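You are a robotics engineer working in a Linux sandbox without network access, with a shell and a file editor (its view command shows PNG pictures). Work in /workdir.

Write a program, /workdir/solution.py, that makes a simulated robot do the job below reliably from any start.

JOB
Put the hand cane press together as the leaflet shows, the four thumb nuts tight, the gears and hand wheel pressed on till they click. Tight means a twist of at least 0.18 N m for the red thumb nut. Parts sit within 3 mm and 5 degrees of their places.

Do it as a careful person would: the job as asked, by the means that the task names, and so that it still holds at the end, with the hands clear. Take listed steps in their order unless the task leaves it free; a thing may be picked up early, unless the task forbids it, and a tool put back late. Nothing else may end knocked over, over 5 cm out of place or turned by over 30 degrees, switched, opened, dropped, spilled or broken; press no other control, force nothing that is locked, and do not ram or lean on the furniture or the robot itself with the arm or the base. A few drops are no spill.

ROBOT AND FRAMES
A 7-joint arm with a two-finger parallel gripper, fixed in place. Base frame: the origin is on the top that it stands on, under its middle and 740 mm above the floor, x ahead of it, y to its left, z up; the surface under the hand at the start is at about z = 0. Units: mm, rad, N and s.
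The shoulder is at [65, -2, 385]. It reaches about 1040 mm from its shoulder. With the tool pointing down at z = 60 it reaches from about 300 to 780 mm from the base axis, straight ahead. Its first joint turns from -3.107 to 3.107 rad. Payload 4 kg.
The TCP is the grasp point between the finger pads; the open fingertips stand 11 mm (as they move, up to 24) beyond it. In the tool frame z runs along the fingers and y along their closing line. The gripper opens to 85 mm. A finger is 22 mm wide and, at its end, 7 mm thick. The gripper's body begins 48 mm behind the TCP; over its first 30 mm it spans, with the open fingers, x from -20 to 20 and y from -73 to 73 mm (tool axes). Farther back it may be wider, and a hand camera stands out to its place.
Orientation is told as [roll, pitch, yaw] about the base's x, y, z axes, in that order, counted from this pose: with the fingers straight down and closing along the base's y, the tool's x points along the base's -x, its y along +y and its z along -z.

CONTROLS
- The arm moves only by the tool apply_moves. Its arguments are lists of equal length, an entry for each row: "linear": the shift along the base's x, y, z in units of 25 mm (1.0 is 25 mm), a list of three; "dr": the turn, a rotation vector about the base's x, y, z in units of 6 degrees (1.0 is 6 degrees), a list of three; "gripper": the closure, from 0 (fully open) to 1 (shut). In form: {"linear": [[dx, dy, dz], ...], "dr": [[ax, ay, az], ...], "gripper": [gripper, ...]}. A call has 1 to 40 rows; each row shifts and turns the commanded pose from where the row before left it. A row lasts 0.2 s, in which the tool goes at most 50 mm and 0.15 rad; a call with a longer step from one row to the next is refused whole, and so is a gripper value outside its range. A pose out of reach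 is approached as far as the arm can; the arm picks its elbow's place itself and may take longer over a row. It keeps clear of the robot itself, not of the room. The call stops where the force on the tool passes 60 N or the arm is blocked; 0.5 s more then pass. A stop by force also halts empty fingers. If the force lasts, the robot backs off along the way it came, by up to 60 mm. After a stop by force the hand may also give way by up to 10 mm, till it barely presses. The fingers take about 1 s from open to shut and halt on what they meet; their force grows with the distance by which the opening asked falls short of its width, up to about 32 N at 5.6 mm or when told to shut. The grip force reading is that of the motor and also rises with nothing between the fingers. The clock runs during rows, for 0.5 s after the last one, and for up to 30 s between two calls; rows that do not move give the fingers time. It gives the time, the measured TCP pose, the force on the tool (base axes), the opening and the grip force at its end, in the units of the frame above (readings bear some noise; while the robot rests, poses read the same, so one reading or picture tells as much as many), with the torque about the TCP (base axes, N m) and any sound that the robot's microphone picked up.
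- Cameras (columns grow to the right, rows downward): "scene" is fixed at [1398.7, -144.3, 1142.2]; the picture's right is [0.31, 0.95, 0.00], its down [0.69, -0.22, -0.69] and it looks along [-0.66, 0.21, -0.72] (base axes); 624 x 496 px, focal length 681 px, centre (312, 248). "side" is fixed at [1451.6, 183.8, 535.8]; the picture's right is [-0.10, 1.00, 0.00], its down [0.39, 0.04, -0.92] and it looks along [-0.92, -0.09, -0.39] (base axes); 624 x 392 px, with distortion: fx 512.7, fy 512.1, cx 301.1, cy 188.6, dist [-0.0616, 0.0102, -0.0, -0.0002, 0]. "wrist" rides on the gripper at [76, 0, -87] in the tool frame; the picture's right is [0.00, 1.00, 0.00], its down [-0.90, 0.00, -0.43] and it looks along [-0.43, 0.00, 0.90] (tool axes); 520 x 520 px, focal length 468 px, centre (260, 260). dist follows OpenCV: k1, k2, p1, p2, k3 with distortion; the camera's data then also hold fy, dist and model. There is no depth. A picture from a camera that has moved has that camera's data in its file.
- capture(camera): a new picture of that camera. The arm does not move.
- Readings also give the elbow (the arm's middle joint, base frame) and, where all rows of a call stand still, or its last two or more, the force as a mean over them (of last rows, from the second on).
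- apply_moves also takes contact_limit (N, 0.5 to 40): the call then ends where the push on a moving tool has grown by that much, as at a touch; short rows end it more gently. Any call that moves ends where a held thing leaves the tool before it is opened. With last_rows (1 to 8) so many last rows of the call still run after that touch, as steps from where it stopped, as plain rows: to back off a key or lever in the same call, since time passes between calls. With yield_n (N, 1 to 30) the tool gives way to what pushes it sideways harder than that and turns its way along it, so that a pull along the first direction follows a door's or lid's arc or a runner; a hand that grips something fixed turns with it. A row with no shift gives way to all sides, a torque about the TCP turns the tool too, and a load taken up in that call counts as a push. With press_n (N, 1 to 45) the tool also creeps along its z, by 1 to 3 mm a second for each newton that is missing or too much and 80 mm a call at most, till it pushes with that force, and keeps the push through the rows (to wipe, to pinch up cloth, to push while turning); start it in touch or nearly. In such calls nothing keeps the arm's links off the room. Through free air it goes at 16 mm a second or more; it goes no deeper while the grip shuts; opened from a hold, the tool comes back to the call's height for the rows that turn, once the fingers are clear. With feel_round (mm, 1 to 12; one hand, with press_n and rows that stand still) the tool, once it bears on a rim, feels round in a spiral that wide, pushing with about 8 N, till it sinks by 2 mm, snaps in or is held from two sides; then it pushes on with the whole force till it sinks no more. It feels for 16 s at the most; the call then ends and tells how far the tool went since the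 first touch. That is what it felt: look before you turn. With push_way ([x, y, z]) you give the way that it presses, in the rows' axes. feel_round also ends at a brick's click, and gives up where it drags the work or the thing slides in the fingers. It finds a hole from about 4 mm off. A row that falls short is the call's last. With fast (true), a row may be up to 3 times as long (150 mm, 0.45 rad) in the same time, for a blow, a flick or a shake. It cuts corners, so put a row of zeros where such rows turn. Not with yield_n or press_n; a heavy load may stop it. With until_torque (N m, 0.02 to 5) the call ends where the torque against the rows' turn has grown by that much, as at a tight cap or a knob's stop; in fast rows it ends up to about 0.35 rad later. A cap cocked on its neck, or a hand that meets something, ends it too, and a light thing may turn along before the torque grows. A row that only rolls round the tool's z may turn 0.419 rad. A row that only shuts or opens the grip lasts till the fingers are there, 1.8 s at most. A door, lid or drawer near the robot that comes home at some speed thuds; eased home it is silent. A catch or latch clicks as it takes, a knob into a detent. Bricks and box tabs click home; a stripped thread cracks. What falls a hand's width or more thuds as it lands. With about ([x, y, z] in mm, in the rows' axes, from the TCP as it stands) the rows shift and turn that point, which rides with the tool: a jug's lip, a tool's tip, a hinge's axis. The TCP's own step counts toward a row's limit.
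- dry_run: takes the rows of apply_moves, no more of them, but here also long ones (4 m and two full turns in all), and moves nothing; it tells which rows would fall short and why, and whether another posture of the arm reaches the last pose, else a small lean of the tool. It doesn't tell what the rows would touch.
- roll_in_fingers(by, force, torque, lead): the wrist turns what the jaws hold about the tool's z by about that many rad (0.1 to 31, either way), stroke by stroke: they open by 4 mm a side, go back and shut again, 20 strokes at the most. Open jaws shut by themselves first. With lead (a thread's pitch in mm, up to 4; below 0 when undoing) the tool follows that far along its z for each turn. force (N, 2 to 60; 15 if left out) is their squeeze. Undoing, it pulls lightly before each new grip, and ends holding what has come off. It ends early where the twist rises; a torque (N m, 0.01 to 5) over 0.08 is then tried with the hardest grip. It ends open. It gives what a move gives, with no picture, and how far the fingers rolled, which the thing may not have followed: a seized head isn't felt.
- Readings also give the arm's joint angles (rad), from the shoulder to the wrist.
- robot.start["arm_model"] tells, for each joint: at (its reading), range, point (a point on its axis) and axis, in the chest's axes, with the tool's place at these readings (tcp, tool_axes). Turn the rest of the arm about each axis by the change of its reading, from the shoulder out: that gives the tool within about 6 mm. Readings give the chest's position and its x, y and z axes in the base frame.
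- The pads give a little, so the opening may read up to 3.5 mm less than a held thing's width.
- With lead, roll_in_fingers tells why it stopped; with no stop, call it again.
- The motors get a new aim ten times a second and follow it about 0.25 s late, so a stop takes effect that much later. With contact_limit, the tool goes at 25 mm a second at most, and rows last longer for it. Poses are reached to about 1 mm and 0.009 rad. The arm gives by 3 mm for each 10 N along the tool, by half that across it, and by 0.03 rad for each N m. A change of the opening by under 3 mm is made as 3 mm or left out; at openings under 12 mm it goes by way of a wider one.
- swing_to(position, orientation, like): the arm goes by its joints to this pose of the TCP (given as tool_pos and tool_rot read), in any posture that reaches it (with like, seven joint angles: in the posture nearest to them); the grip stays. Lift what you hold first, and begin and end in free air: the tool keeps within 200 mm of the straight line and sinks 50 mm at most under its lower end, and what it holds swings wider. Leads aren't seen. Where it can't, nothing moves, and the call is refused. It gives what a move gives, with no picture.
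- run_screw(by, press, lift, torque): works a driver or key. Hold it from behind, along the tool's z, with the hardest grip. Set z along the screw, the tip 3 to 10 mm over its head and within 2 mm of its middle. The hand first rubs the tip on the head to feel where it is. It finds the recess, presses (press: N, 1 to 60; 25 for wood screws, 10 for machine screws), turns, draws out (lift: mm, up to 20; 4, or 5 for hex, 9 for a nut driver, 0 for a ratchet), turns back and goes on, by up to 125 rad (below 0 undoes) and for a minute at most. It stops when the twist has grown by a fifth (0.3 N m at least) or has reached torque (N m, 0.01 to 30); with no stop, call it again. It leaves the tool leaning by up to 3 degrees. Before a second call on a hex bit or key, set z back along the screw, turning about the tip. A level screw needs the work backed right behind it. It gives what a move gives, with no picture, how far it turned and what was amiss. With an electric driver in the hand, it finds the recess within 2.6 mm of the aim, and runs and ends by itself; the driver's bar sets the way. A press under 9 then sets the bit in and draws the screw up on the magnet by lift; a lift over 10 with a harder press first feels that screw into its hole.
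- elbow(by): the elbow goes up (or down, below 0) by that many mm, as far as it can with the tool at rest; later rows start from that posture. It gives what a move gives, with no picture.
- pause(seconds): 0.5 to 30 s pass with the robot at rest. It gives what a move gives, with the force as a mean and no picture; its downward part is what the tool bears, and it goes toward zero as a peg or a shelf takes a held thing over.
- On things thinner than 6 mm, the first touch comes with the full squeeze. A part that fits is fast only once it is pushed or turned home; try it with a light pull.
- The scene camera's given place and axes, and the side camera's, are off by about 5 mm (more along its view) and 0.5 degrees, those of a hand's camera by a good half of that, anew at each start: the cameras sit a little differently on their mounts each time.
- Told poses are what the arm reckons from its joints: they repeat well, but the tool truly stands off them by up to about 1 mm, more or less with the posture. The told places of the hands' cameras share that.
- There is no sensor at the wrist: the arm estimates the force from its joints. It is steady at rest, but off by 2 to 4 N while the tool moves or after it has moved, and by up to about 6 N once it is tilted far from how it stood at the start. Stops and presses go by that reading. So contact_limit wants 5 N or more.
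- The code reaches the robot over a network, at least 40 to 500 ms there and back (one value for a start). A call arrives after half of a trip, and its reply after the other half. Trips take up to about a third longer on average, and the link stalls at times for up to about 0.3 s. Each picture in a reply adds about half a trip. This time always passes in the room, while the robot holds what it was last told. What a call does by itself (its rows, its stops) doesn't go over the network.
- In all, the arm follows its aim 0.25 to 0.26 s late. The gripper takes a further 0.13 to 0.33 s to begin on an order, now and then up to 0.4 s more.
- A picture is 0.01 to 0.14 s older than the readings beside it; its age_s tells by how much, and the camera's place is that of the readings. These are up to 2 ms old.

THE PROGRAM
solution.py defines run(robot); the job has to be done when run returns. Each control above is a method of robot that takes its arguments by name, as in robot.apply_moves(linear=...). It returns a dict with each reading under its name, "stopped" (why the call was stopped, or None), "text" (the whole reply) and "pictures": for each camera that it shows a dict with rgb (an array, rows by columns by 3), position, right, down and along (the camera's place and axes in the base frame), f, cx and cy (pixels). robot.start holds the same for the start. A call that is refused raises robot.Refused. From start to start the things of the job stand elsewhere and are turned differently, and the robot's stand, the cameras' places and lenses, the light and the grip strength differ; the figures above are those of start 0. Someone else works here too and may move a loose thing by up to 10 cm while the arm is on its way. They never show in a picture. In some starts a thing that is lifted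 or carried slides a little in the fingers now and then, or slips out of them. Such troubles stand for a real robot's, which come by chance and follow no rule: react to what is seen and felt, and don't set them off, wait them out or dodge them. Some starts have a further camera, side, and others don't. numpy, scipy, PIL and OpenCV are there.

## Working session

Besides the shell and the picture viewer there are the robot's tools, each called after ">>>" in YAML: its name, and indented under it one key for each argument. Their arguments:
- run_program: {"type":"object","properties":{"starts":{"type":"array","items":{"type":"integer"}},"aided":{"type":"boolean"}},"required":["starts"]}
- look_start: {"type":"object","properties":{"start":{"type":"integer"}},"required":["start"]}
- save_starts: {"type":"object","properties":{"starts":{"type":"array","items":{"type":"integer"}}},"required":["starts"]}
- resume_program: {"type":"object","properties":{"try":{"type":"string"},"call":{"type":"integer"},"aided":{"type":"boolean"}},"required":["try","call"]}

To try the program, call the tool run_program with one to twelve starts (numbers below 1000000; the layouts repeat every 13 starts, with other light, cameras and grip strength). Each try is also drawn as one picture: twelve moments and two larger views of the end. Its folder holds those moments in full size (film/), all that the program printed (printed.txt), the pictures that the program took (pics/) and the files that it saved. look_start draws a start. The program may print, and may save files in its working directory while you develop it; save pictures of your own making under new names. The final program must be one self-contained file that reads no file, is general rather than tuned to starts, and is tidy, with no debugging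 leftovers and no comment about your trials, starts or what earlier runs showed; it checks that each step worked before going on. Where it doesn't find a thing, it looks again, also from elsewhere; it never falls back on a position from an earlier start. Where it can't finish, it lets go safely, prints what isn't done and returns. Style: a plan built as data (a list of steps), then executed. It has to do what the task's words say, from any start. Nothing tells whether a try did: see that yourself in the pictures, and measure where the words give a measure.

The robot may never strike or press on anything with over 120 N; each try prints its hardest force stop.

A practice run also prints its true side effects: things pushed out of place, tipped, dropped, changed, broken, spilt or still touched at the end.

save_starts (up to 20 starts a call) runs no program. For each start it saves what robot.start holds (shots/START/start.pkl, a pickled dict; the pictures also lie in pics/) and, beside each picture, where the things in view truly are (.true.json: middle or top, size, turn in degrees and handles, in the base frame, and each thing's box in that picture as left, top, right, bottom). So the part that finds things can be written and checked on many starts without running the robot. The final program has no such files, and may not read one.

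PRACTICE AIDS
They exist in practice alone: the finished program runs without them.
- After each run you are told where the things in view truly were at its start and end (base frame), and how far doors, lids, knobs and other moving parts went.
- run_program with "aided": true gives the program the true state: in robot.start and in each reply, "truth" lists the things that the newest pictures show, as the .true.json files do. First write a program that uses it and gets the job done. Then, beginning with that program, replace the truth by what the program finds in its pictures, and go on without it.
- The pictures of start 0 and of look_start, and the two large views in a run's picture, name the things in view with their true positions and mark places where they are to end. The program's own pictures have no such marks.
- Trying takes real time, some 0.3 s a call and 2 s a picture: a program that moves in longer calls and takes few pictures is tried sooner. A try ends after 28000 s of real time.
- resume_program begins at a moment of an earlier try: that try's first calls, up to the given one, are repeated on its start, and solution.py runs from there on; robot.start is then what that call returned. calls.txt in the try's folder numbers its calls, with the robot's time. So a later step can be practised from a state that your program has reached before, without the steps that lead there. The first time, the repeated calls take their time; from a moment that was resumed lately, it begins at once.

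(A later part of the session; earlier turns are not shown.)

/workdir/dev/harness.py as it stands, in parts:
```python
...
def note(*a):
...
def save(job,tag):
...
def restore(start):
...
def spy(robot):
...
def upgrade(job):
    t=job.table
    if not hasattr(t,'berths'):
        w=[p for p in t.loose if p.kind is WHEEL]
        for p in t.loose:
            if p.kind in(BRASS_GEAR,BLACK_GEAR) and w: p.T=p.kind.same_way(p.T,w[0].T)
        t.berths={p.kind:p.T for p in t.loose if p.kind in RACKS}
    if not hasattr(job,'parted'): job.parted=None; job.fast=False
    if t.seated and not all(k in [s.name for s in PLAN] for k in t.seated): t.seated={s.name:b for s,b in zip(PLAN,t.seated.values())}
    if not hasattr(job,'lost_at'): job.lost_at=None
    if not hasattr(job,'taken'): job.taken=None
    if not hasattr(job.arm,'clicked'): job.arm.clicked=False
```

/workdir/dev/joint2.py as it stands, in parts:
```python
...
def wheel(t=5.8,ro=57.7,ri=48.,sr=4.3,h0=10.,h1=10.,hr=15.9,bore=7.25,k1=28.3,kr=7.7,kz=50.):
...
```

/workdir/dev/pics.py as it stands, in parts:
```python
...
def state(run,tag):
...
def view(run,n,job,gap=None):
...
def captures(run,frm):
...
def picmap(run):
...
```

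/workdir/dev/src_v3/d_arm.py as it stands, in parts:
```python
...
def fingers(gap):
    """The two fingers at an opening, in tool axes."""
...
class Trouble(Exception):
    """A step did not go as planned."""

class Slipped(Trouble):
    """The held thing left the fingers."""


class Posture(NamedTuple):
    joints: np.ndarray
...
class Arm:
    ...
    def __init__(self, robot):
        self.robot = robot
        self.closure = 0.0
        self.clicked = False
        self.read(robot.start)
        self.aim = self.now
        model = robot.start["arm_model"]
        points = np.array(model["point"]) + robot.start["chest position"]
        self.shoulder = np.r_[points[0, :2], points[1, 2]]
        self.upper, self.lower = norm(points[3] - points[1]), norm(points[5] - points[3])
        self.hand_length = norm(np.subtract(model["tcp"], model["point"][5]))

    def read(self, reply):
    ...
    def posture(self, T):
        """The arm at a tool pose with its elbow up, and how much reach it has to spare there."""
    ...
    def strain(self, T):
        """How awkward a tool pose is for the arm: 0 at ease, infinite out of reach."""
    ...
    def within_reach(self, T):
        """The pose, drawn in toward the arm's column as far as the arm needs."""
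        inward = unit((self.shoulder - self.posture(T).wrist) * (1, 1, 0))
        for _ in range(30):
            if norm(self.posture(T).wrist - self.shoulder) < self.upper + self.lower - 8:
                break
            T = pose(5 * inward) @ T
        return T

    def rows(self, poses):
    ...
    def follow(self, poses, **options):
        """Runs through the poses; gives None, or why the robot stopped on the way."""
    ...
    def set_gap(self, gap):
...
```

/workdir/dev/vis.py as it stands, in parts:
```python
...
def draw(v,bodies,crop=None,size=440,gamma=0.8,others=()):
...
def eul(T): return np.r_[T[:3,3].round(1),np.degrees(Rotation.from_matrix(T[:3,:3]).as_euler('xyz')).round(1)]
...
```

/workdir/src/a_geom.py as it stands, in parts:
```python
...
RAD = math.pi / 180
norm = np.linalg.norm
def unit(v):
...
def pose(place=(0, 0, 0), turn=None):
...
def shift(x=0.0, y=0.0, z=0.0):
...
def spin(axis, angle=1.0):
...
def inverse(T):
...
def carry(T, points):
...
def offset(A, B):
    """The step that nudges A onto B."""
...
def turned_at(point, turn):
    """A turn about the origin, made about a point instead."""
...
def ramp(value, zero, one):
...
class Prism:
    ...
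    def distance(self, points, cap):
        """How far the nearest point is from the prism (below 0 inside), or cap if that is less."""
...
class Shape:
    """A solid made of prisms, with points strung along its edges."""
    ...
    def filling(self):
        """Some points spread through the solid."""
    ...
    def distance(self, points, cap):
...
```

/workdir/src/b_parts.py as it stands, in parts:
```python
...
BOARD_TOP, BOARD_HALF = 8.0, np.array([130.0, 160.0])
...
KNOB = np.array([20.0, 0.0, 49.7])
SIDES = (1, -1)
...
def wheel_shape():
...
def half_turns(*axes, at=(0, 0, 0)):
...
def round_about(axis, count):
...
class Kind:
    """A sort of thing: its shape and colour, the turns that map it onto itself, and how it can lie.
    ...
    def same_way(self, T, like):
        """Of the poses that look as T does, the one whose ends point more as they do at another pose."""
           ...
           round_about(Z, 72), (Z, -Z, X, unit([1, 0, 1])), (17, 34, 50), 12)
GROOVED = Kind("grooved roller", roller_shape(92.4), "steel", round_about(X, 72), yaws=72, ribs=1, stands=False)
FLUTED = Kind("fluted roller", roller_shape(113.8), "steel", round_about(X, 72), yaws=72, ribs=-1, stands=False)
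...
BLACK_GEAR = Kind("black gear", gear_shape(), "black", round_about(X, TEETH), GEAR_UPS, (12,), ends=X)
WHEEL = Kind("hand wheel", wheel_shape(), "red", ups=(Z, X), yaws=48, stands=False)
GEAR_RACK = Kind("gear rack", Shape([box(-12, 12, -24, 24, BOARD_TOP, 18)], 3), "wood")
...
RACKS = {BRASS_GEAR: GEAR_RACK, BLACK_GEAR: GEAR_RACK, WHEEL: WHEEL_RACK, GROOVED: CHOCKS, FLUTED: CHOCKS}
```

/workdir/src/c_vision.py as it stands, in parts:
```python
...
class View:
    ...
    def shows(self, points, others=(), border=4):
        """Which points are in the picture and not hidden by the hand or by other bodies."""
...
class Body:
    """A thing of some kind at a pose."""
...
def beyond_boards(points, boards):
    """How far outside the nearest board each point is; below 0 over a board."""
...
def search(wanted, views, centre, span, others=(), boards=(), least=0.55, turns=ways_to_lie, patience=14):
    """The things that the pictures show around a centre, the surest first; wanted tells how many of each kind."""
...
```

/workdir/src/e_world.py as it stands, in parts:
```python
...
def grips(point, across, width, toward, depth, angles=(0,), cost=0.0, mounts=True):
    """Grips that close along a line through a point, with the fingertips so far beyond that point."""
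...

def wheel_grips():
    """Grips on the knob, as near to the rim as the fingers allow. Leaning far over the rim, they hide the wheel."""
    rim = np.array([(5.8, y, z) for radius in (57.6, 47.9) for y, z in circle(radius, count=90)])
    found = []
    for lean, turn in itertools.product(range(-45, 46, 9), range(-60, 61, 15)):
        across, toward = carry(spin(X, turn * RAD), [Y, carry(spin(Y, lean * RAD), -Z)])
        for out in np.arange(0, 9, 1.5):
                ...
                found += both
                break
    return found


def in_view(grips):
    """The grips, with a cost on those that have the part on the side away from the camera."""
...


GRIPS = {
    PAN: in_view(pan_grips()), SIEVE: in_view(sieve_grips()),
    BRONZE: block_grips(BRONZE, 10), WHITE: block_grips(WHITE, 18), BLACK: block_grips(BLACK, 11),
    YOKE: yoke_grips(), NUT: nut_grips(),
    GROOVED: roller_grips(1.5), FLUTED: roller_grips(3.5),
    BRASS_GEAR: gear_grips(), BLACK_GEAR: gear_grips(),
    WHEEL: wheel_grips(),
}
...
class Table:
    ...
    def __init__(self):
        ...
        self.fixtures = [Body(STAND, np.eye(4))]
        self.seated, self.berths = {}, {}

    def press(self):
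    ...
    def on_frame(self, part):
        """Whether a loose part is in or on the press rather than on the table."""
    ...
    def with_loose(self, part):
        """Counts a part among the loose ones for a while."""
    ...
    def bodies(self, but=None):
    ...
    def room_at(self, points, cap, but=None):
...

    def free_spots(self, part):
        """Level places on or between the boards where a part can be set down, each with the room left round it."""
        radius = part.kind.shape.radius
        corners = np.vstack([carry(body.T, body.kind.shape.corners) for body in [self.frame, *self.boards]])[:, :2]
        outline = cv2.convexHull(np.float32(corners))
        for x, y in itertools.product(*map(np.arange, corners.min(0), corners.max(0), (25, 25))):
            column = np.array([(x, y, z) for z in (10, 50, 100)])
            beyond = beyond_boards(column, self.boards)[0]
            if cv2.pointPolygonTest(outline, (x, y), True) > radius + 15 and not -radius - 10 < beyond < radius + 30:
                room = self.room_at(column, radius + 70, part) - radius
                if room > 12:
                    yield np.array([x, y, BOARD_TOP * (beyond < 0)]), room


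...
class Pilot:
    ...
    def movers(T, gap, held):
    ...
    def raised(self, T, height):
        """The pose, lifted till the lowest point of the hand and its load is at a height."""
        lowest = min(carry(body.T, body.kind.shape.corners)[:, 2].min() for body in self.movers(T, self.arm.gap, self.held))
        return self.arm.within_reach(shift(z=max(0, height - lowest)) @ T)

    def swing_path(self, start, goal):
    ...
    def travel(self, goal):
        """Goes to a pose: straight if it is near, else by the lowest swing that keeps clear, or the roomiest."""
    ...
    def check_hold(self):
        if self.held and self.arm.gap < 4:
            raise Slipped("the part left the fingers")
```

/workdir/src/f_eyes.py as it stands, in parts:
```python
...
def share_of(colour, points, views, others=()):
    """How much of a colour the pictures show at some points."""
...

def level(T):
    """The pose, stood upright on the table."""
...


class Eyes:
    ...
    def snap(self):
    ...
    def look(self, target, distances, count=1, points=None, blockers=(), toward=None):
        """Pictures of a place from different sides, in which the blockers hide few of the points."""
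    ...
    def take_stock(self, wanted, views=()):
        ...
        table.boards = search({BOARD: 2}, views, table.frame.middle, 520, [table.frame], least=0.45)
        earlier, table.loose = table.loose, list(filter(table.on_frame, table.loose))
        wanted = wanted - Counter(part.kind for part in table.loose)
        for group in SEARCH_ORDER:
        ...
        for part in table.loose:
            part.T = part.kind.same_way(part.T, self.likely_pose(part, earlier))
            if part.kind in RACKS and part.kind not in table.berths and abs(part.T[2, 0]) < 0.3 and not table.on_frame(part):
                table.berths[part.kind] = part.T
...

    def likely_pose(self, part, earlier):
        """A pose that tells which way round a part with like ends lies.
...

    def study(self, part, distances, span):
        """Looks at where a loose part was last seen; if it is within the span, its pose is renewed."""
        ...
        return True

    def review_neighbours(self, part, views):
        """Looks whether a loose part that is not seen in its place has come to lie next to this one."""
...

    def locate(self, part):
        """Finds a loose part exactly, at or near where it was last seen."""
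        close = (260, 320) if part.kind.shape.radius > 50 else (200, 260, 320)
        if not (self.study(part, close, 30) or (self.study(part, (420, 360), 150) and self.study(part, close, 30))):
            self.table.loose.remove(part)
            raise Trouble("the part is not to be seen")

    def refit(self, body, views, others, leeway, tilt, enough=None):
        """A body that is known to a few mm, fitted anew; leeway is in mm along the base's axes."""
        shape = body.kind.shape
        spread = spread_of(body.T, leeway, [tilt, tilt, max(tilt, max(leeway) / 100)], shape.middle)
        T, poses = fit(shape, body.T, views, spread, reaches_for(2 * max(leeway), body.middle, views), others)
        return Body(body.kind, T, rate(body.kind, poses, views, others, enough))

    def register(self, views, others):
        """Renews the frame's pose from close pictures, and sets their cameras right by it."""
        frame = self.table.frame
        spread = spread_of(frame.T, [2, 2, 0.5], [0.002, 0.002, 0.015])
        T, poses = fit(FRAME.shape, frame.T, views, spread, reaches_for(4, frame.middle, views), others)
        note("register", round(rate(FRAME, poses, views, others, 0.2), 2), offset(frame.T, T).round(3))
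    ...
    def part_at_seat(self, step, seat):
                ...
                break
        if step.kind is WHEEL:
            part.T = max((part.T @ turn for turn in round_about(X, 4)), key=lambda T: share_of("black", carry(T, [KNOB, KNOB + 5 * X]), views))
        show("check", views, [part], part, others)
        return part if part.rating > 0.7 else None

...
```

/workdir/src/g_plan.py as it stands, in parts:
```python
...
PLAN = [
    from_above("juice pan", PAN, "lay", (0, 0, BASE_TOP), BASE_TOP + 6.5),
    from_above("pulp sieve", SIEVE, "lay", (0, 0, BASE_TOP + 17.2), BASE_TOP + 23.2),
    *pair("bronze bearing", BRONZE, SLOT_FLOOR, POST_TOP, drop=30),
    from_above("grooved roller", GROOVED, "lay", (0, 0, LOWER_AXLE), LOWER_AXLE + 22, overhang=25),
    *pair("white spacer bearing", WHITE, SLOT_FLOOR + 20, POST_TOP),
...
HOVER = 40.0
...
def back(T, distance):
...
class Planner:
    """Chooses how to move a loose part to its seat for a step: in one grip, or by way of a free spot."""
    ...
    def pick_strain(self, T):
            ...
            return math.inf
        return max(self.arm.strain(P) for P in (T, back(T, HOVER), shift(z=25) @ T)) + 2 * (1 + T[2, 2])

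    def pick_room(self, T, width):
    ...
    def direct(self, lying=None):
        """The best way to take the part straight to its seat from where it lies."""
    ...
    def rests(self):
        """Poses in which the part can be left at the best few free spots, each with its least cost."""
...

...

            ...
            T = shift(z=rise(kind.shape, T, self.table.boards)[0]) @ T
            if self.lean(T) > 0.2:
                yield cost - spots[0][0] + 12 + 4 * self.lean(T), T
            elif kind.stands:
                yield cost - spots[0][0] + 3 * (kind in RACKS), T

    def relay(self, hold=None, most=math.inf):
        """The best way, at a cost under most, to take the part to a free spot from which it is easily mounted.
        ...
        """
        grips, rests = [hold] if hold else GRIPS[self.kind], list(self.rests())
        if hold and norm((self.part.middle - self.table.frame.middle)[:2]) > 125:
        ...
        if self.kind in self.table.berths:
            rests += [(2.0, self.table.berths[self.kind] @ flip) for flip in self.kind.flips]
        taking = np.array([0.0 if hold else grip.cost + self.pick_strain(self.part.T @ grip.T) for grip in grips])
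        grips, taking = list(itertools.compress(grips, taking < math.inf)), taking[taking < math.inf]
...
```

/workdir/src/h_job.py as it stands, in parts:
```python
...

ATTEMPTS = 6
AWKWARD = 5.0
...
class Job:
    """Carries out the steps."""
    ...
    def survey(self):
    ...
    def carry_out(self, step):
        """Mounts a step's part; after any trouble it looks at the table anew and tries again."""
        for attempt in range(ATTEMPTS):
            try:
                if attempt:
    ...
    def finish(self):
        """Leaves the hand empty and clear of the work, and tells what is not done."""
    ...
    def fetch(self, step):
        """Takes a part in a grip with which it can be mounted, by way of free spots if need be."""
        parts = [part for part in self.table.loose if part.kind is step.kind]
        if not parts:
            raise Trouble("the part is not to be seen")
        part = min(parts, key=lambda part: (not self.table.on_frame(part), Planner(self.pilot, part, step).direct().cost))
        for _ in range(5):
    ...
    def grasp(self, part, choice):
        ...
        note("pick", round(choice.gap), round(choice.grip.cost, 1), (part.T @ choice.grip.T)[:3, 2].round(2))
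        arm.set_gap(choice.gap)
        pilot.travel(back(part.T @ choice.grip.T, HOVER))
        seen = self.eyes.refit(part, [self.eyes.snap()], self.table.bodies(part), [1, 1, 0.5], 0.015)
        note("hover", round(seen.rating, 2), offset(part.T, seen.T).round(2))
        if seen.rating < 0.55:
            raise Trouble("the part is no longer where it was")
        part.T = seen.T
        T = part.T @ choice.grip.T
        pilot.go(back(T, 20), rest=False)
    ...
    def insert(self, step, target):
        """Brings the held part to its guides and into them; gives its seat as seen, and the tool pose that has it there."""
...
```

```bash
cd /workdir; grep -h "search \[('white\|NONE', \['white" runs/030_start34/log.txt | cut -c1-220; ls runs/030_start34/pics | head -30 | tr '\n' ' '; grep -n "capture\|search\|STEP" runs/030_start34/log.txt | head -40 | cut -c1-100
```

```text
  > search [('white spacer bearing', 0.83, [463.0, 73.5, 8.2, -0.2, 0.1, 90.4]), ('white spacer bearing', 0.73, [468.4, -46.5, 0.3, -0.0, -0.2, -2.6])] 29.6s
  > search [('white spacer bearing', 0.81, [462.9, 73.6, 8.1, -0.2, 0.1, 90.3]), ('white spacer bearing', 0.58, [315.9, 247.3, 16.4, 61.4, -88.8, -47.1])] 48.4s
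  > search ('NONE', ['white spacer bearing']) 3.4s
  > search [('white spacer bearing', 0.91, [462.8, 73.5, 8.4, 0.0, -0.0, 90.4])] 0.5s
  > search [('white spacer bearing', 0.74, [230.9, 466.2, 0.3, 0.1, 0.0, 59.7])] 0.6s
  > search ('NONE', ['white spacer bearing']) 1.1s
  > search [('white spacer bearing', 0.59, [172.1, 203.3, 20.2, 85.3, -11.0, 3.2])] 7.7s
  > search ('NONE', ['white spacer bearing']) 36.9s
  > search [('white spacer bearing', 0.7, [468.7, -44.8, -0.7, 1.1, -0.7, -2.5])] 36.9s
  > search [('white spacer bearing', 0.77, [468.3, -46.5, 0.0, -0.1, -0.1, -2.6])] 0.6s
000_scene.json 000_scene.png 000_side.json 000_side.png 000_wrist.json 000_wrist.png 001_scene.json 001_scene.png 004_wrist.json 004_wrist.png 007_wrist.json 007_wrist.png 011_wrist.json 011_wrist.png 015_wrist.json 015_wrist.png 019_wrist.json 019_wrist.png 023_wrist.json 023_wrist.png 027_wrist.json 027_wrist.png 031_wrist.json 031_wrist.png 035_wrist.json 035_wrist.png 039_wrist.json 039_wrist.png 043_wrist.json 043_wrist.png 1:#1 t0.0 capture  {'camera': 'scene'} 
2:  > search [('frame', 1.04, [401.8, 395.9, -3.4, -0.1, -0.1, -164.9]), ('frame', 0.48, [812.5, -52
5:#4 t4.8 capture  {'camera': 'wrist'} 
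6:  > search [('frame', 1.03, [421.9, 398.4, -6.6, -0.0, 0.0, 15.2])] 0.5s
8:#6 t8.0 capture  {'camera': 'wrist'} 
11:#9 t20.7 capture  {'camera': 'wrist'} 
14:#12 t28.4 capture  {'camera': 'wrist'} 
17:#15 t39.8 capture  {'camera': 'wrist'} 
20:#18 t49.9 capture  {'camera': 'wrist'} 
23:#21 t56.6 capture  {'camera': 'wrist'} 
26:#24 t61.2 capture  {'camera': 'wrist'} 
29:#27 t66.9 capture  {'camera': 'wrist'} 
32:#30 t82.6 capture  {'camera': 'wrist'} 
35:#33 t87.3 capture  {'camera': 'wrist'} 
36:  > search [('board', 0.97, [353.6, 685.8, -1.4, -0.0, 0.1, 96.0]), ('board', 0.86, [348.4, 122.2
37:  > search [('leaflet', 0.83, [176.4, 356.6, 0.0, 0.0, 0.0, 90.5])] 3.9s
40:#36 t99.0 capture  {'camera': 'wrist'} 
43:#39 t114.4 capture  {'camera': 'wrist'} 
46:#42 t127.1 capture  {'camera': 'wrist'} 
49:#45 t132.3 capture  {'camera': 'wrist'} 
52:#48 t141.5 capture  {'camera': 'wrist'} 
55:#51 t147.0 capture  {'camera': 'wrist'} 
56:  > search [('board', 0.91, [353.9, 685.5, -1.2, -0.1, 0.0, 95.9]), ('board', 0.87, [348.1, 122.8
57:  > search [('hand wheel', 1.05, [418.7, 783.2, 65.2, 0.1, 0.1, 96.0])] 4.6s
58:  > search [('pulp sieve', 1.01, [275.7, 194.4, 8.0, -0.0, -0.2, 13.8]), ('juice pan', 0.83, [298
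59:  > search [('fluted roller', 0.96, [230.6, 657.2, 29.6, -0.0, -0.0, 96.1]), ('grooved roller', 0
60:  > search [('yoke', 1.03, [422.1, 181.3, 7.9, 0.0, 0.0, 90.3]), ('yoke', 0.98, [421.7, 235.4, 7.
61:  > search [('bronze bearing', 1.04, [463.3, 18.5, 7.7, 0.0, -0.4, 90.6]), ('bronze bearing', 1.0
62:  > search [('black pressure bearing', 0.99, [373.6, 130.8, 7.2, -0.3, 0.0, 142.9]), ('black gear
63:  > search [('thumb nut', 1.16, [399.6, 561.8, 7.1, 1.0, 1.4, -4.4]), ('thumb nut', 1.16, [442.3,
64:  > search [('white spacer bearing', 0.83, [463.0, 73.5, 8.2, -0.2, 0.1, 90.4]), ('white spacer b
67:  > STEP juice pan
71:#56 t185.2 capture  {'camera': 'wrist'} 
74:#59 t191.9 capture  {'camera': 'wrist'} 
75:  > search [('juice pan', 0.88, [298.2, 4.5, 8.0, -0.2, 0.1, 44.0])] 1.3s
76:  > search ('NONE', ['pulp sieve', 'white spacer bearing']) 4.3s
83:#64 t213.8 capture  {'camera': 'wrist'} 
93:#72 t229.2 capture  {'camera': 'wrist'} 
97:#75 t239.2 capture  {'camera': 'wrist'} 
111:#85 t262.3 capture  {'camera': 'wrist'} 
```

```bash
cd /workdir; grep -n -B4 "TROUBLE.*left the" runs/030_start34/log.txt | cut -c1-230; grep -l "left the" runs/*/printed.txt; grep -h "> sight\|> carried" runs/030_start34/log.txt runs/018_*/log.txt runs/028_*/log.txt | python3 -c "
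import sys,re,numpy as np
for l in sys.stdin:
    v=np.array(re.search(r'\[(.*?)\]',l)[1].split(),float)
    if np.abs(v[:3]).max()>2.6 or np.abs(v[3:]).max()>.07: print(l.strip()[:90])"
```

```text
139-#105 t307.5 apply_moves 5 {'contact_limit': 9} p[263.4, 244.5, 43.7] f[1.7, -0.7, 1.8] gap39.7/0.1 J0.119,-2.585  
140-#106 t309.3 apply_moves 1  p[263.3, 244.5, 43.8] f[2.0, -0.5, 2.0] gap22.1/37.8 J0.119,-2.587  {'mean force': [1.89, -0.62, 1.92]}
141-  > gripped 22.1 21.6 [-0.27  0.39 -0.17  0.   -0.   -0.  ]
142-#107 t310.9 apply_moves 6  p[263.3, 244.2, 87.4] f[2.0, -0.7, -1.3] gap0.0/18.8 J0.087,-2.587 stopped in row 5: the held thing left the tool; the commanded pose is now the measured one {'stopped in row 5': 'the held thing left
143:  > TROUBLE the part left the fingers [263. 244.  87.]
--
774-#567 t1594.2 apply_moves 1  p[375.3, 134.2, 58.9] f[2.2, -0.1, 1.6] gap22.1/37.8 J0.014,0.29  {'mean force': [2.24, -0.04, 1.52]}
775-  > gripped 22.1 21.8 [ 0.04 -0.16 -0.2  -0.    0.    0.  ]
776-#568 t1596.3 apply_moves 6  p[375.4, 133.9, 104.4] f[3.2, -1.2, -2.3] gap22.1/37.2 J-0.005,0.304  
777-#569 t1599.0 apply_moves 7  p[375.9, 134.5, 280.5] f[2.6, -1.9, 0.1] gap0.0/19.7 J-0.059,0.374 stopped in row 7: the held thing left the tool; the commanded pose is now the measured one {'heard': 'thud', 'stopped in row 7': 't
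778:  > TROUBLE the part left the fingers [376. 134. 280.]
--
839-#616 t1768.2 apply_moves 4 {'contact_limit': 9} p[376.0, 132.5, 59.0] f[1.5, -0.2, 2.0] gap40.3/0.0 J0.024,0.309  
840-#617 t1769.9 apply_moves 1  p[376.0, 132.6, 59.0] f[1.6, -0.1, 2.1] gap22.1/37.8 J0.024,0.309  {'mean force': [1.49, -0.23, 2.07]}
841-  > gripped 22.1 21.8 [-0.01  0.26 -0.4  -0.    0.    0.  ]
842-#618 t1771.7 apply_moves 6  p[375.2, 132.7, 103.8] f[2.5, -0.9, -0.8] gap0.0/19.3 J0.009,0.319 stopped in row 6: the held thing left the tool; the commanded pose is now the measured one {'stopped in row 6': 'the held thing lef
843:  > TROUBLE the part left the fingers [375. 133. 104.]
--
1414-#1020 t3474.6 apply_moves 1  p[390.6, 610.2, 48.3] f[1.1, -1.7, 1.5] gap44.8/36.6 J0.031,-2.527  {'mean force': [1.09, -1.55, 1.69]}
1415-  > gripped 44.8 45.5 [-0.1   0.67 -0.42 -0.    0.    0.  ]
1416-#1021 t3476.7 apply_moves 6  p[391.0, 610.4, 92.8] f[2.2, -0.7, -2.3] gap44.8/36.7 J0.035,-2.525  
1417-#1022 t3479.2 apply_moves 7  p[391.1, 610.1, 272.1] f[1.8, -2.0, -0.4] gap26.2/1.0 J0.052,-2.529 stopped in row 7: the held thing left the tool; the commanded pose is now the measured one {'heard': 'thud', 'stopped in row 7':
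1418:  > TROUBLE stopped in row 7: the held thing left the tool; the commanded pose is now the measured one [391. 610. 272.]
1419-#1023 t3482.1 apply_moves 8  p[391.3, 610.3, 75.5] f[2.1, -1.5, 0.8] gap0.0/19.7 J0.059,-2.515  
1420:  > TROUBLE the part left the fingers [391. 610.  76.]
runs/030_start34/printed.txt
> sight 1.09 [ 0.41 -0.57 -2.83  0.01 -0.01 -0.01] 0.93 [-0.19  -0.483  0.139  0.001  0.00
> sight 0.63 [-0.89 -1.31 17.06  0.29  0.01  0.01] 0.83 [-0.344  0.486  0.3    0.002 -0.00
> sight 0.8 [-0.06 -3.36 -2.63 -0.02 -0.    0.  ] 0.94 [ 0.069  0.197 -0.105 -0.     0.   
> carried 1.0 [-0.18  0.75  0.34  0.02 -0.08  0.  ]
> sight 0.89 [-11.52   0.89  -0.29   0.     0.19   0.  ] 0.0 [0. 0. 0. 0. 0. 0.]
```

```bash
cd /workdir; python3 - <<'E'
def sub(p,a,b,n=1):
    s=open(p).read(); assert s.count(a)==n,(p,a,s.count(a)); open(p,'w').write(s.replace(a,b))
# wrist bend on raised poses
sub('src/e_world.py','''        """The pose, lifted till the lowest point of the hand and its load is at a height."""
        lowest = min(carry(body.T, body.kind.shape.corners)[:, 2].min() for body in self.movers(T, self.arm.gap, self.held))
        return self.arm.within_reach(shift(z=max(0, height - lowest)) @ T)
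''','''        """The pose, lifted till the lowest point of the hand and its load is at a height."""
        lowest = min(carry(body.T, body.kind.shape.corners)[:, 2].min() for body in self.movers(T, self.arm.gap, self.held))
        return self.arm.within_reach(shift(z=max(0, height - lowest)) @ T)
''')
sub('src/d_arm.py','''        """The pose, drawn in toward the arm's column as far as the arm needs."""
        inward = unit((self.shoulder - self.posture(T).wrist) * (1, 1, 0))
        for _ in range(30):
            if norm(self.posture(T).wrist - self.shoulder) < self.upper + self.lower - 8:
                break
            T = pose(5 * inward) @ T
        return T
''','''        """The pose, drawn in toward the arm's column and straightened at the wrist as far as the arm needs."""
        inward = unit((self.shoulder - self.posture(T).wrist) * (1, 1, 0))
        for _ in range(40):
            joints, _, elbow, wrist = self.posture(T)
            if norm(wrist - self.shoulder) > self.upper + self.lower - 8:
                T = pose(5 * inward) @ T
            elif joints[5] > 1.99:
                T = turned_at(T[:3, 3], spin(unit(np.cross(T[:3, 2], wrist - elbow)), 0.02)) @ T
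            else:
                break
        return T
''')
sub('src/d_arm.py','''                self.aim = self.now
            if stopped:
                return stopped
''','''                self.aim = self.now
            if stopped and "left the tool" in stopped:
                self.read(self.robot.pause(seconds=1.5))
            if stopped:
                return stopped
''')
sub('src/h_job.py','''        seen = self.eyes.refit(part, [self.eyes.snap()], self.table.bodies(part), [1, 1, 0.5], 0.015)
        note("hover", round(seen.rating, 2), offset(part.T, seen.T).round(2))
        if seen.rating < 0.55:
            raise Trouble("the part is no longer where it was")
        part.T = seen.T
''','''        view, others = self.eyes.snap(), self.table.bodies(part)
        seen = self.eyes.refit(part, [view], others, [1, 1, 0.5], 0.015)
        note("hover", round(seen.rating, 2), offset(part.T, seen.T).round(2))
        if seen.rating > 0.55:
            part.T = seen.T
        elif view.shows(carry(part.T, part.kind.shape.filling), others).mean() > 0.3:
            raise Trouble("the part is no longer where it was")
''')
sub('src/h_job.py','ATTEMPTS = 6','ATTEMPTS = 9')
E
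grep -n "swing_to" runs/*/log.txt | grep "left the" | head -3; cd dev; cat > /tmp/x.py <<'E'
import sys; sys.path.insert(0,'/workdir/dev')
from pics import *
run='028_start31'; job=state(run,'18'); m=picmap(run); cs=captures(run,'TROUBLE the part is not in its seat')
print(cs[:20])
P=np.array([227,354,11.]); ims=[]
for c in cs[:20]:
    v=view(run,m[c],job,85)
    if v.shows(P[None],border=30)[0] and norm(v.eye-P)<450: ims.append(v.rgb); print(c)
cv2.imwrite('/workdir/v/a.png',np.hstack(ims[-3:])[:,:,::-1])
E
python3 /tmp/x.py
```

```text
[997, 1000, 1003, 1006, 1009, 1011, 1014, 1017, 1020, 1023, 1026, 1029, 1032, 1037, 1040, 1042, 1045, 1047, 1050, 1055]
1006
1009
1011
1014
1037
1040
1042
1045
1047
1050
```

View /workdir/v/a.png

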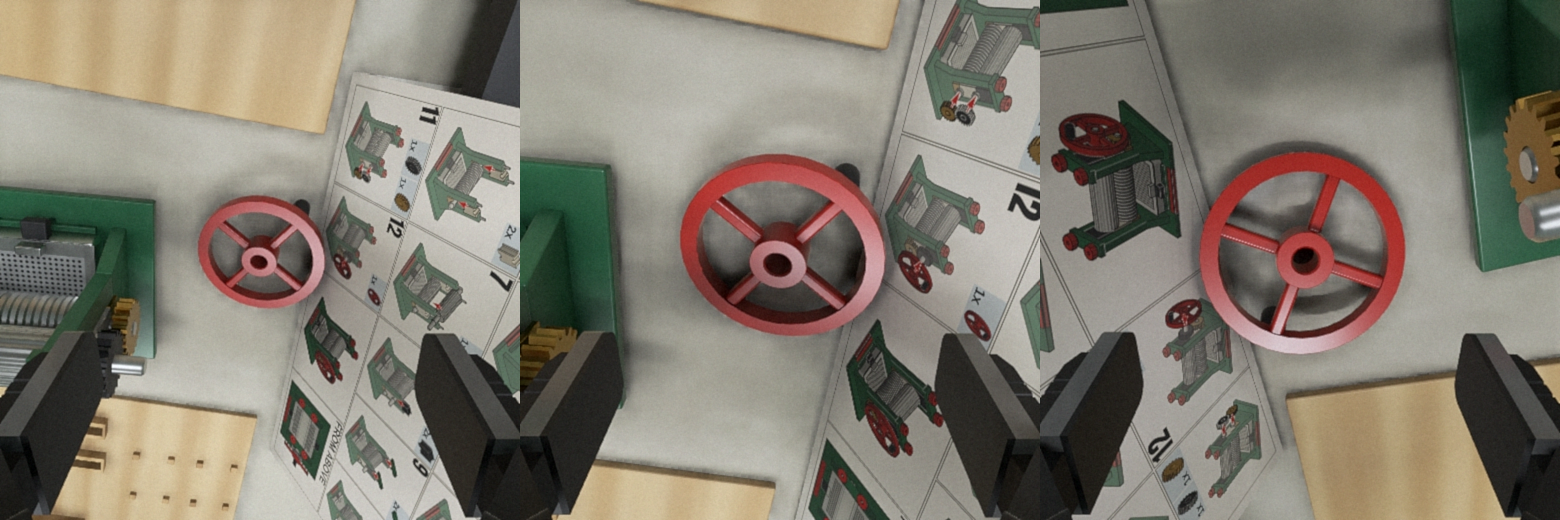

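```bash
cd /workdir; python3 - <<'E'
def sub(p,a,b,n=1):
    s=open(p).read(); assert s.count(a)==n,(p,a,s.count(a)); open(p,'w').write(s.replace(a,b))
sub('src/b_parts.py','''WHEEL = Kind("hand wheel", wheel_shape(), "red", ups=(Z, X), yaws=48, stands=False)''',
'''WHEEL_UPS = (*(carry(turn, Z) for turn in round_about(X, 12)[:3]), X, unit([-100, 0, 23]))
WHEEL = Kind("hand wheel", wheel_shape(), "red", None, WHEEL_UPS, (4,), 48, stands=False)''')
sub('src/b_parts.py','round_about(X, 72), yaws=72, ribs','round_about(X, 72), tilts=(4,), yaws=72, ribs',2)
sub('src/d_arm.py','''class Slipped(Trouble):
    """The held thing left the fingers."""


''','')
e='src/e_world.py'
sub(e,'raise Slipped(','raise Trouble(')
sub(e,'def wheel_grips():','def knob_grips():')
sub(e,'WHEEL: wheel_grips(),','WHEEL: knob_grips() + rim_grips(),')
sub(e,'''def in_view(grips):''','''def rim_grips():
    """Grips on the rim between two spokes, to stand up a wheel that has fallen over."""
    inside = Shape(WHEEL.shape.prisms[1:]).points
    found = []
    for turn, side, lean in itertools.product(round_about(X, 48), SIDES, range(-50, 51, 10)):
        radial, toward = carry(turn, [Z, carry(spin(Z, lean * RAD), side * X)])
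        both = grips(52 * radial + 8.5 * toward * (0, 1, 1), radial, 11 + abs(lean) / 40, toward, 5 - abs(lean) / 12, cost=2, mounts=False)
        if min(fingers(gap).shape.distance(carry(inverse(both[0].T), inside), 2) for gap in (11, 21, 31)) >= 2:
            found += both
    return found


def in_view(grips):''')
sub(e,'''        self.seated, self.berths = {}, {}
''','''        self.seated = {}    # the parts in the press, in the frame's axes, by the names of their steps
        self.berths = {}    # the poses in which kinds of parts came in their racks
        self.tried = []     # the tool poses at which the current step has gripped already
''')
sub(e,'''    def free_spots(self, part):
        """Level places on or between the boards where a part can be set down, each with the room left round it."""
        radius = part.kind.shape.radius
        corners = np.vstack([carry(body.T, body.kind.shape.corners) for body in [self.frame, *self.boards]])[:, :2]
        outline = cv2.convexHull(np.float32(corners))
        for x, y in itertools.product(*map(np.arange, corners.min(0), corners.max(0), (25, 25))):
            column = np.array([(x, y, z) for z in (10, 50, 100)])
            beyond = beyond_boards(column, self.boards)[0]
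            if cv2.pointPolygonTest(outline, (x, y), True) > radius + 15 and not -radius - 10 < beyond < radius + 30:
                room = self.room_at(column, radius + 70, part) - radius
                if room > 12:
                    yield np.array([x, y, BOARD_TOP * (beyond < 0)]), room
''','''    def places(self, spacing, inset):
        """A grid of points on the table, at least so far inside the outline of the frame and the boards."""
        corners = np.vstack([carry(body.T, body.kind.shape.corners) for body in [self.frame, *self.boards]])[:, :2]
        outline = cv2.convexHull(np.float32(corners))
        lines = map(np.arange, corners.min(0) + inset, corners.max(0) - inset, (spacing, spacing))
        return [np.array([x, y, 0]) for x, y in itertools.product(*lines) if cv2.pointPolygonTest(outline, (x, y), True) > inset]

    def free_spots(self, part):
        """Level places on or between the boards where a part can be set down, each with the room left round it."""
        radius = part.kind.shape.radius
        for place in self.places(25, radius + 15):
            beyond = beyond_boards(place[None], self.boards)[0]
            if not -radius - 10 < beyond < radius + 30:
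                room = self.room_at(place + np.outer((10, 50, 100), Z), radius + 70, part) - radius
                if room > 12:
                    yield place + BOARD_TOP * (beyond < 0) * Z, room
''')
f='src/f_eyes.py'
sub(f,'''def level(T):''','''def with_knob_seen(wheel, views):
    """The wheel, turned by whole spokes so that its knob is where the pictures show it, unless it lies on its knob."""
    if wheel.kind is WHEEL and wheel.T[2, 0] > -0.5:
        wheel.T = max((wheel.T @ turn for turn in round_about(X, 4)), key=lambda T: share_of("black", carry(T, [KNOB, KNOB + 5 * X]), views))
    return wheel


def level(T):''')
sub(f,'''        if step.kind is WHEEL:
            part.T = max((part.T @ turn for turn in round_about(X, 4)), key=lambda T: share_of("black", carry(T, [KNOB, KNOB + 5 * X]), views))
''','')
sub(f,"return part if part.rating > 0.7 else None","return with_knob_seen(part, views) if part.rating > 0.7 else None")
sub(f,'''        earlier, table.loose = table.loose, list(filter(table.on_frame, table.loose))
        wanted =''','''        earlier = table.loose
        table.loose = [part for part in earlier if table.on_frame(part) or self.refit(part, views, table.bodies(part), [1, 1, 1], 0.02).rating > 0.68]
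        wanted =''')
sub(f,'''            part.T = part.kind.same_way(part.T, self.likely_pose(part, earlier))
''','''            part.T = part.kind.same_way(with_knob_seen(part, views).T, self.likely_pose(part, earlier))
''')
s=open(f).read()
a=s.index('    def study(self'); b=s.index('    def review_neighbours')
s=s[:a]+'''    def study(self, part):
        """Looks closely at where a loose part was last seen, and renews its pose; tells whether it is there."""
        table, kind = self.table, part.kind
        others = table.bodies(part)
        distances = (260, 320) if kind.shape.radius > 50 else (200, 260, 320)
        views = self.look(part.middle, distances, 2, carry(part.T, kind.shape.filling[:25]), others)
        found = max([self.refit(part, views, others, [2, 2, 1], 0.03), *search({kind: 1}, views, part.middle, 30, others, table.boards)],
                    key=lambda body: body.rating)
        if found.rating < (0.6 if norm(found.middle - part.middle) < 3 else 0.66):
            return False
        part.T = kind.same_way(with_knob_seen(found, views).T, part.T)
        self.review_neighbours(part, views)
        return True

'''+s[b:]
a=s.index('    def locate(self'); b=s.index('    def refit(self')
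s=s[:a]+'''    def locate(self, part):
        """Finds a loose part exactly, where it was last seen or elsewhere."""
        if not self.study(part):
            self.table.loose.remove(part)
            part.T = part.kind.same_way(self.hunt(part.kind, part.middle).T, part.T)
            self.table.loose.append(part)

    def hunt(self, kind, start):
        """Finds a missing part by looking at one place after another, ever farther from a start."""
        table = self.table
        for place in [start, *sorted(table.places(190, -130), key=lambda place: norm(place - start))]:
            views = self.look(place, (420, 360), 2)
            for part in search({kind: 1}, views, place, 150, table.bodies(), table.boards, least=0.64, patience=8):
                with table.with_loose(part):
                    if self.study(part) and part.rating > 0.64:
                        return part
        raise Trouble("the part is not to be seen")

'''+s[b:]
s=s.replace(" and part.rating > 0.64:",":")
open(f,'w').write(s)
g='src/g_plan.py'
sub(g,'''        return max(self.arm.strain(P) for P in (T, back(T, HOVER), shift(z=25) @ T)) + 2 * (1 + T[2, 2])
''','''        again = sum(2 * ramp(abs((T - P) / (1, 1, 1, 60)).max(), 0.4, 0) for P in self.table.tried)
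        return max(self.arm.strain(P) for P in (T, back(T, HOVER), shift(z=25) @ T)) + 2 * (1 + T[2, 2]) + again
''')
sub(g,'''            if self.lean(T) > 0.2:
                yield cost - spots[0][0] + 12 + 4 * self.lean(T), T
            elif kind.stands:
                yield cost - spots[0][0] + 3 * (kind in RACKS), T
''','''            yield cost - spots[0][0] + (12 + 4 * self.lean(T) if self.lean(T) > 0.2 else 3 * (kind in RACKS)), T
''')
sub(g,"grips, rests = [hold] if hold else GRIPS[self.kind], list(self.rests())","grips, rests = [hold] if hold else GRIPS[self.kind], list(self.rests()) if self.kind.stands else []")
sub(g,'''            rests += [(2.0, self.table.berths[self.kind] @ flip) for flip in self.kind.flips]
''','''            berth = self.table.berths[self.kind]
            rests += [(2.0, turn @ berth) for turn in half_turns(Z, at=berth[:3, 3])]
''')
h='src/h_job.py'
sub(h,'''        for attempt in range(ATTEMPTS):
''','''        self.table.tried = []
        for attempt in range(ATTEMPTS):
''')
sub(h,'''        parts = [part for part in self.table.loose if part.kind is step.kind]
        if not parts:
            raise Trouble("the part is not to be seen")
''','''        if not any(part.kind is step.kind for part in self.table.loose):
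            self.table.loose.append(self.eyes.hunt(step.kind, (self.taken or self.table.frame).middle))
        parts = [part for part in self.table.loose if part.kind is step.kind]
''')
sub(h,'''        arm.set_gap(choice.gap)
        pilot.travel(back(part.T @ choice.grip.T, HOVER))
''','''        self.table.tried.append(part.T @ choice.grip.T)
        arm.set_gap(choice.gap)
        pilot.travel(back(part.T @ choice.grip.T, HOVER))
''')
sub('dev/harness.py',"    if not hasattr(job,'parted')","    if not hasattr(t,'tried'): t.tried=[]\n    if not hasattr(job,'parted')")
E
cd dev; cat > t_fallen.py <<'E'
from pics import *
t0=time.time()
run='028_start31'; job=state(run,'18'); m=picmap(run); t=job.table
print(len(GRIPS[WHEEL]),len(WHEEL.rests))
vs=[view(run,m[c],job,85) for c in (1047,1050)]
w=[p for p in t.loose if p.kind is WHEEL][0]; t.loose=[]
t.seated={s.name:Body(s.kind,s.seat) for s in PLAN[:18]}
f=c_vision.search({WHEEL:1},vs,np.array([227,354,11.]),30,t.bodies(),t.boards); print(f[0].rating,eul(f[0].T),f[0].T[2,:3],time.time()-t0)
t.loose=f; pl=Planner(job.pilot,f[0],PLAN[18]); c=pl.direct(); print(c.cost,time.time()-t0); c=pl.relay(); print(c.cost,time.time()-t0, c.grip and (f[0].T@c.grip.T)[:3].round(2), c.grip and (c.target@c.grip.T)[:3].round(2))
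cv2.imwrite('/workdir/v/a.png',np.hstack([draw(v,f,size=520) for v in vs])[:,:,::-1])
E
python3 t_fallen.py
```

```text
584 240
1.026951185604589 [ 227.6  354.    20.    -7.2   76.6 -127.9] [-0.97277767 -0.02905787  0.22991137] 3.216629981994629
inf 3.2820475101470947
16.360336482822763 3.5587189197540283 [[  0.82   0.26   0.51 234.47]
 [  0.29  -0.96   0.01 305.38]
 [  0.49   0.14  -0.86  46.46]] [[ -0.54  -0.71  -0.46 399.22]
 [ -0.64  -0.     0.76 763.72]
 [ -0.54   0.71  -0.45 109.1 ]]
```

```bash
cd /workdir; cat > dev/s_dev.py <<'E'
import sys; sys.path.insert(0,'/workdir/dev')
import harness as H
from harness import *
def practise_drops(job,spec):
    """practice only: opens the fingers once after the first lift of the named steps, to exercise the recovery."""
    pick=Job.pick; todo=dict(spec)
    def p(self,part,choice,step):
        pick(self,part,choice,step)
        h=todo.pop(step.name,None)
        if h is not None:
            note('PRACTICE DROP',h); self.pilot.go(self.pilot.raised(self.arm.aim,h)); self.arm.set_gap(min(85,self.arm.gap+12)); self.arm.follow([self.arm.aim]*3); self.arm.set_gap(0); self.pilot.check_hold()
    Job.pick=p
def run(robot):
    robot=H.spy(robot); stop=open('/workdir/dev/stop.txt').read().strip()
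    if robot.start['clock']>1: job=H.restore(robot.start); h_job.ATTEMPTS=int(open('/workdir/dev/tries.txt').read())
    else:
        job=Job(robot); job.survey()
    rng=np.random.default_rng(int(abs(robot.start['tool_pos'][0])*10)+int(time.time())//3600)
    practise_drops(job,eval(open('/workdir/dev/drop.txt').read()))
    for k,step in enumerate(PLAN):
        if step.name in job.table.seated: continue
        job.arm.follow([job.arm.aim]); H.save(job,f'{k:02d}')
        if stop and step.name.startswith(stop): break
        note('STEP',step.name)
        try: job.carry_out(step)
        except Trouble as t: print('FAILED',t); break
    job.finish(); H.save(job,'end'); print('cpu',round(time.process_time()))
E
cp dev/s_dev.py solution.py; echo 9 > dev/tries.txt; echo "{'brass gear':150,'black gear':100,'hand wheel':120}" > dev/drop.txt
```

```text
(no output)
```

>>> resume_program:
  try: "020_start9"
  call: 740

```text
start 9: the program crashed; ended at 2276 s after 22 calls; force stops 0; side effects: none; picture: runs/031_start9/film.png
truly, at the start (base frame, mm): green cane press frame middle [578.0, 24.0, 95.0], turned -41.0 degrees; steel juice pan middle [228.0, -271.0, 19.0], turned 117.0 degrees; pulp sieve middle [355.0, -109.0, 19.0], turned 46.0 degrees; bronze bearing middle [332.0, -354.0, 18.0], turned 129.0 degrees; white spacer bearing middle [522.0, -161.0, 27.0], turned 138.0 degrees; black pressure bearing middle [347.0, -219.0, 27.0], turned -35.0 degrees; green yoke middle [413.0, -160.0, 14.0], turned 135.0 degrees; bronze bearing middle [379.0, -372.0, 18.0], turned 46.0 degrees; white spacer bearing middle [417.0, -333.0, 31.0], turned 46.0 degrees; black pressure bearing middle [455.0, -293.0, 27.0], turned 46.0 degrees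; green yoke middle [540.0, -263.0, 14.0], turned -129.0 degrees; grooved short roller middle [734.0, 232.0, 30.0], turned 134.0 degrees; fluted long roller middle [688.0, 292.0, 30.0], turned 136.0 degrees; red thumb nut middle [773.0, 36.0, 16.0], turned 171.0 degrees; red thumb nut middle [846.0, 56.0, 16.0], turned -115.0 degrees; red thumb nut middle [944.0, 134.0, 11.0], turned -70.0 degrees
truly, at the end (base frame, mm): green cane press frame middle [578.0, 24.0, 95.0], turned -41.0 degrees; steel juice pan middle [577.0, 23.0, 28.0], turned -42.0 degrees; pulp sieve middle [577.0, 23.0, 44.0], turned 138.0 degrees; bronze bearing middle [626.0, -18.0, 75.0], turned -42.0 degrees; white spacer bearing middle [530.0, 66.0, 108.0], turned -42.0 degrees; black pressure bearing middle [530.0, 66.0, 150.0], turned 138.0 degrees; green yoke middle [530.0, 66.0, 174.0], turned -41.0 degrees; bronze bearing middle [530.0, 67.0, 75.0], turned -42.0 degrees; white spacer bearing middle [626.0, -19.0, 108.0], turned 138.0 degrees; black pressure bearing middle [626.0, -19.0, 150.0], turned -41.0 degrees; green yoke middle [626.0, -19.0, 174.0], turned 139.0 degrees; grooved short roller middle [585.0, 18.0, 84.0], turned -132.0 degrees; fluted long roller middle [592.0, 12.0, 130.0], turned -133.0 degrees; red thumb nut middle [644.0, 2.0, 187.0], turned -158.0 degrees; red thumb nut middle [548.0, 87.0, 187.0], turned 91.0 degrees; red thumb nut middle [512.0, 46.0, 187.0], turned -147.0 degrees
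resumed 027_start9/state_001_16.pkl
Traceback (most recent call last):
  File "/workdir/src/h_job.py", line 44, in carry_out
    target = self.fetch(step).target
             ~~~~~~~~~~^^^^^^
  File "/workdir/src/h_job.py", line 118, in fetch
    self.pick(part, direct, step)
    ~~~~~~~~~^^^^^^^^^^^^^^^^^^^^
  File "solution.py", line 11, in p
    note('PRACTICE DROP',h); self.pilot.go(self.pilot.raised(self.arm.aim,h)); self.arm.set_gap(min(85,self.arm.gap+12)); self.arm.follow([self.arm.aim]*3); self.arm.set_gap(0); self.pilot.check_hold()
                                                                                                                                                                                  ~~~~~~~~~~~~~~~~~~~~~^^
  File "/workdir/src/e_world.py", line 313, in check_hold
    raise Trouble("the part left the fingers")
d_arm.Trouble: the part left the fingers

During handling of the above exception, another exception occurred:

Traceback (most recent call last):
  File "solution.py", line 25, in run
    try: job.carry_out(step)
         ~~~~~~~~~~~~~^^^^^^
  File "/workdir/src/h_job.py", line 49, in carry_out
    except self.troubles as trouble:
           ^^^^^^^^^^^^^
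AttributeError: 'Job' object has no attribute 'troubles'
```

```bash
cd /workdir; sed -i "s/    if not hasattr(t,'tried'): t.tried=\[\]/    if not hasattr(t,'tried'): t.tried=[]\n    job.troubles=(Trouble,getattr(SPY,'Refused',KeyError))/" dev/harness.py; tail -14 dev/harness.py
```

```text
def upgrade(job):
    t=job.table
    if not hasattr(t,'berths'):
        w=[p for p in t.loose if p.kind is WHEEL]
        for p in t.loose:
            if p.kind in(BRASS_GEAR,BLACK_GEAR) and w: p.T=p.kind.same_way(p.T,w[0].T)
        t.berths={p.kind:p.T for p in t.loose if p.kind in RACKS}
    if not hasattr(t,'tried'): t.tried=[]
    job.troubles=(Trouble,getattr(SPY,'Refused',KeyError))
    if not hasattr(job,'parted'): job.parted=None; job.fast=False
    if t.seated and not all(k in [s.name for s in PLAN] for k in t.seated): t.seated={s.name:b for s,b in zip(PLAN,t.seated.values())}
    if not hasattr(job,'lost_at'): job.lost_at=None
    if not hasattr(job,'taken'): job.taken=None
    if not hasattr(job.arm,'clicked'): job.arm.clicked=False
```

>>> resume_program:
  try: "020_start9"
  call: 740

```text
start 9: the program ran to its end; ended at 4043 s after 651 calls; force stops 0; side effects: none; picture: runs/032_start9/film.png
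truly, at the start (base frame, mm): green cane press frame middle [578.0, 24.0, 95.0], turned -41.0 degrees; steel juice pan middle [228.0, -271.0, 19.0], turned 117.0 degrees; pulp sieve middle [355.0, -109.0, 19.0], turned 46.0 degrees; bronze bearing middle [332.0, -354.0, 18.0], turned 129.0 degrees; white spacer bearing middle [522.0, -161.0, 27.0], turned 138.0 degrees; black pressure bearing middle [347.0, -219.0, 27.0], turned -35.0 degrees; green yoke middle [413.0, -160.0, 14.0], turned 135.0 degrees; bronze bearing middle [379.0, -372.0, 18.0], turned 46.0 degrees; white spacer bearing middle [417.0, -333.0, 31.0], turned 46.0 degrees; black pressure bearing middle [455.0, -293.0, 27.0], turned 46.0 degrees; green yoke middle [540.0, -263.0, 14.0], turned -129.0 degrees; grooved short roller middle [734.0, 232.0, 30.0], turned 134.0 degrees; fluted long roller middle [688.0, 292.0, 30.0], turned 136.0 degrees; red thumb nut middle [773.0, 36.0, 16.0], turned 171.0 degrees; red thumb nut middle [846.0, 56.0, 16.0], turned -115.0 degrees; red thumb nut middle [944.0, 134.0, 11.0], turned -70.0 degrees
truly, at the end (base frame, mm): green cane press frame middle [578.0, 24.0, 95.0], turned -42.0 degrees; steel juice pan middle [576.0, 24.0, 28.0], turned -42.0 degrees; pulp sieve middle [577.0, 23.0, 44.0], turned 138.0 degrees; bronze bearing middle [626.0, -18.0, 75.0], turned -42.0 degrees; white spacer bearing middle [530.0, 67.0, 108.0], turned -42.0 degrees; black pressure bearing middle [530.0, 67.0, 150.0], turned 138.0 degrees; green yoke middle [529.0, 66.0, 174.0], turned -41.0 degrees; white spacer bearing middle [625.0, -18.0, 108.0], turned 138.0 degrees; black pressure bearing middle [626.0, -18.0, 150.0], turned -42.0 degrees; green yoke middle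 [625.0, -19.0, 174.0], turned 139.0 degrees; grooved short roller middle [584.0, 19.0, 84.0], turned -137.0 degrees; fluted long roller middle [592.0, 12.0, 130.0], turned -143.0 degrees; red thumb nut middle [643.0, 2.0, 187.0], turned -158.0 degrees; red thumb nut middle [548.0, 87.0, 187.0], turned 91.0 degrees; red thumb nut middle [512.0, 46.0, 187.0], turned -147.0 degrees; red thumb nut middle [608.0, -38.0, 187.0], turned 164.0 degrees
resumed 031_start9/state_001_16.pkl
brass gear: the part left the fingers
brass gear: the part is not in its seat
black gear: the part left the fingers
hand wheel: the part left the fingers
hand wheel: the part cannot be gripped
hand wheel: the part cannot be gripped
hand wheel: the part cannot be gripped
hand wheel: the part cannot be gripped
hand wheel: the part cannot be gripped
hand wheel: the part cannot be gripped
hand wheel: the part cannot be gripped
hand wheel: the part cannot be gripped
FAILED gave up on the hand wheel
not done: hand wheel
cpu 352
```

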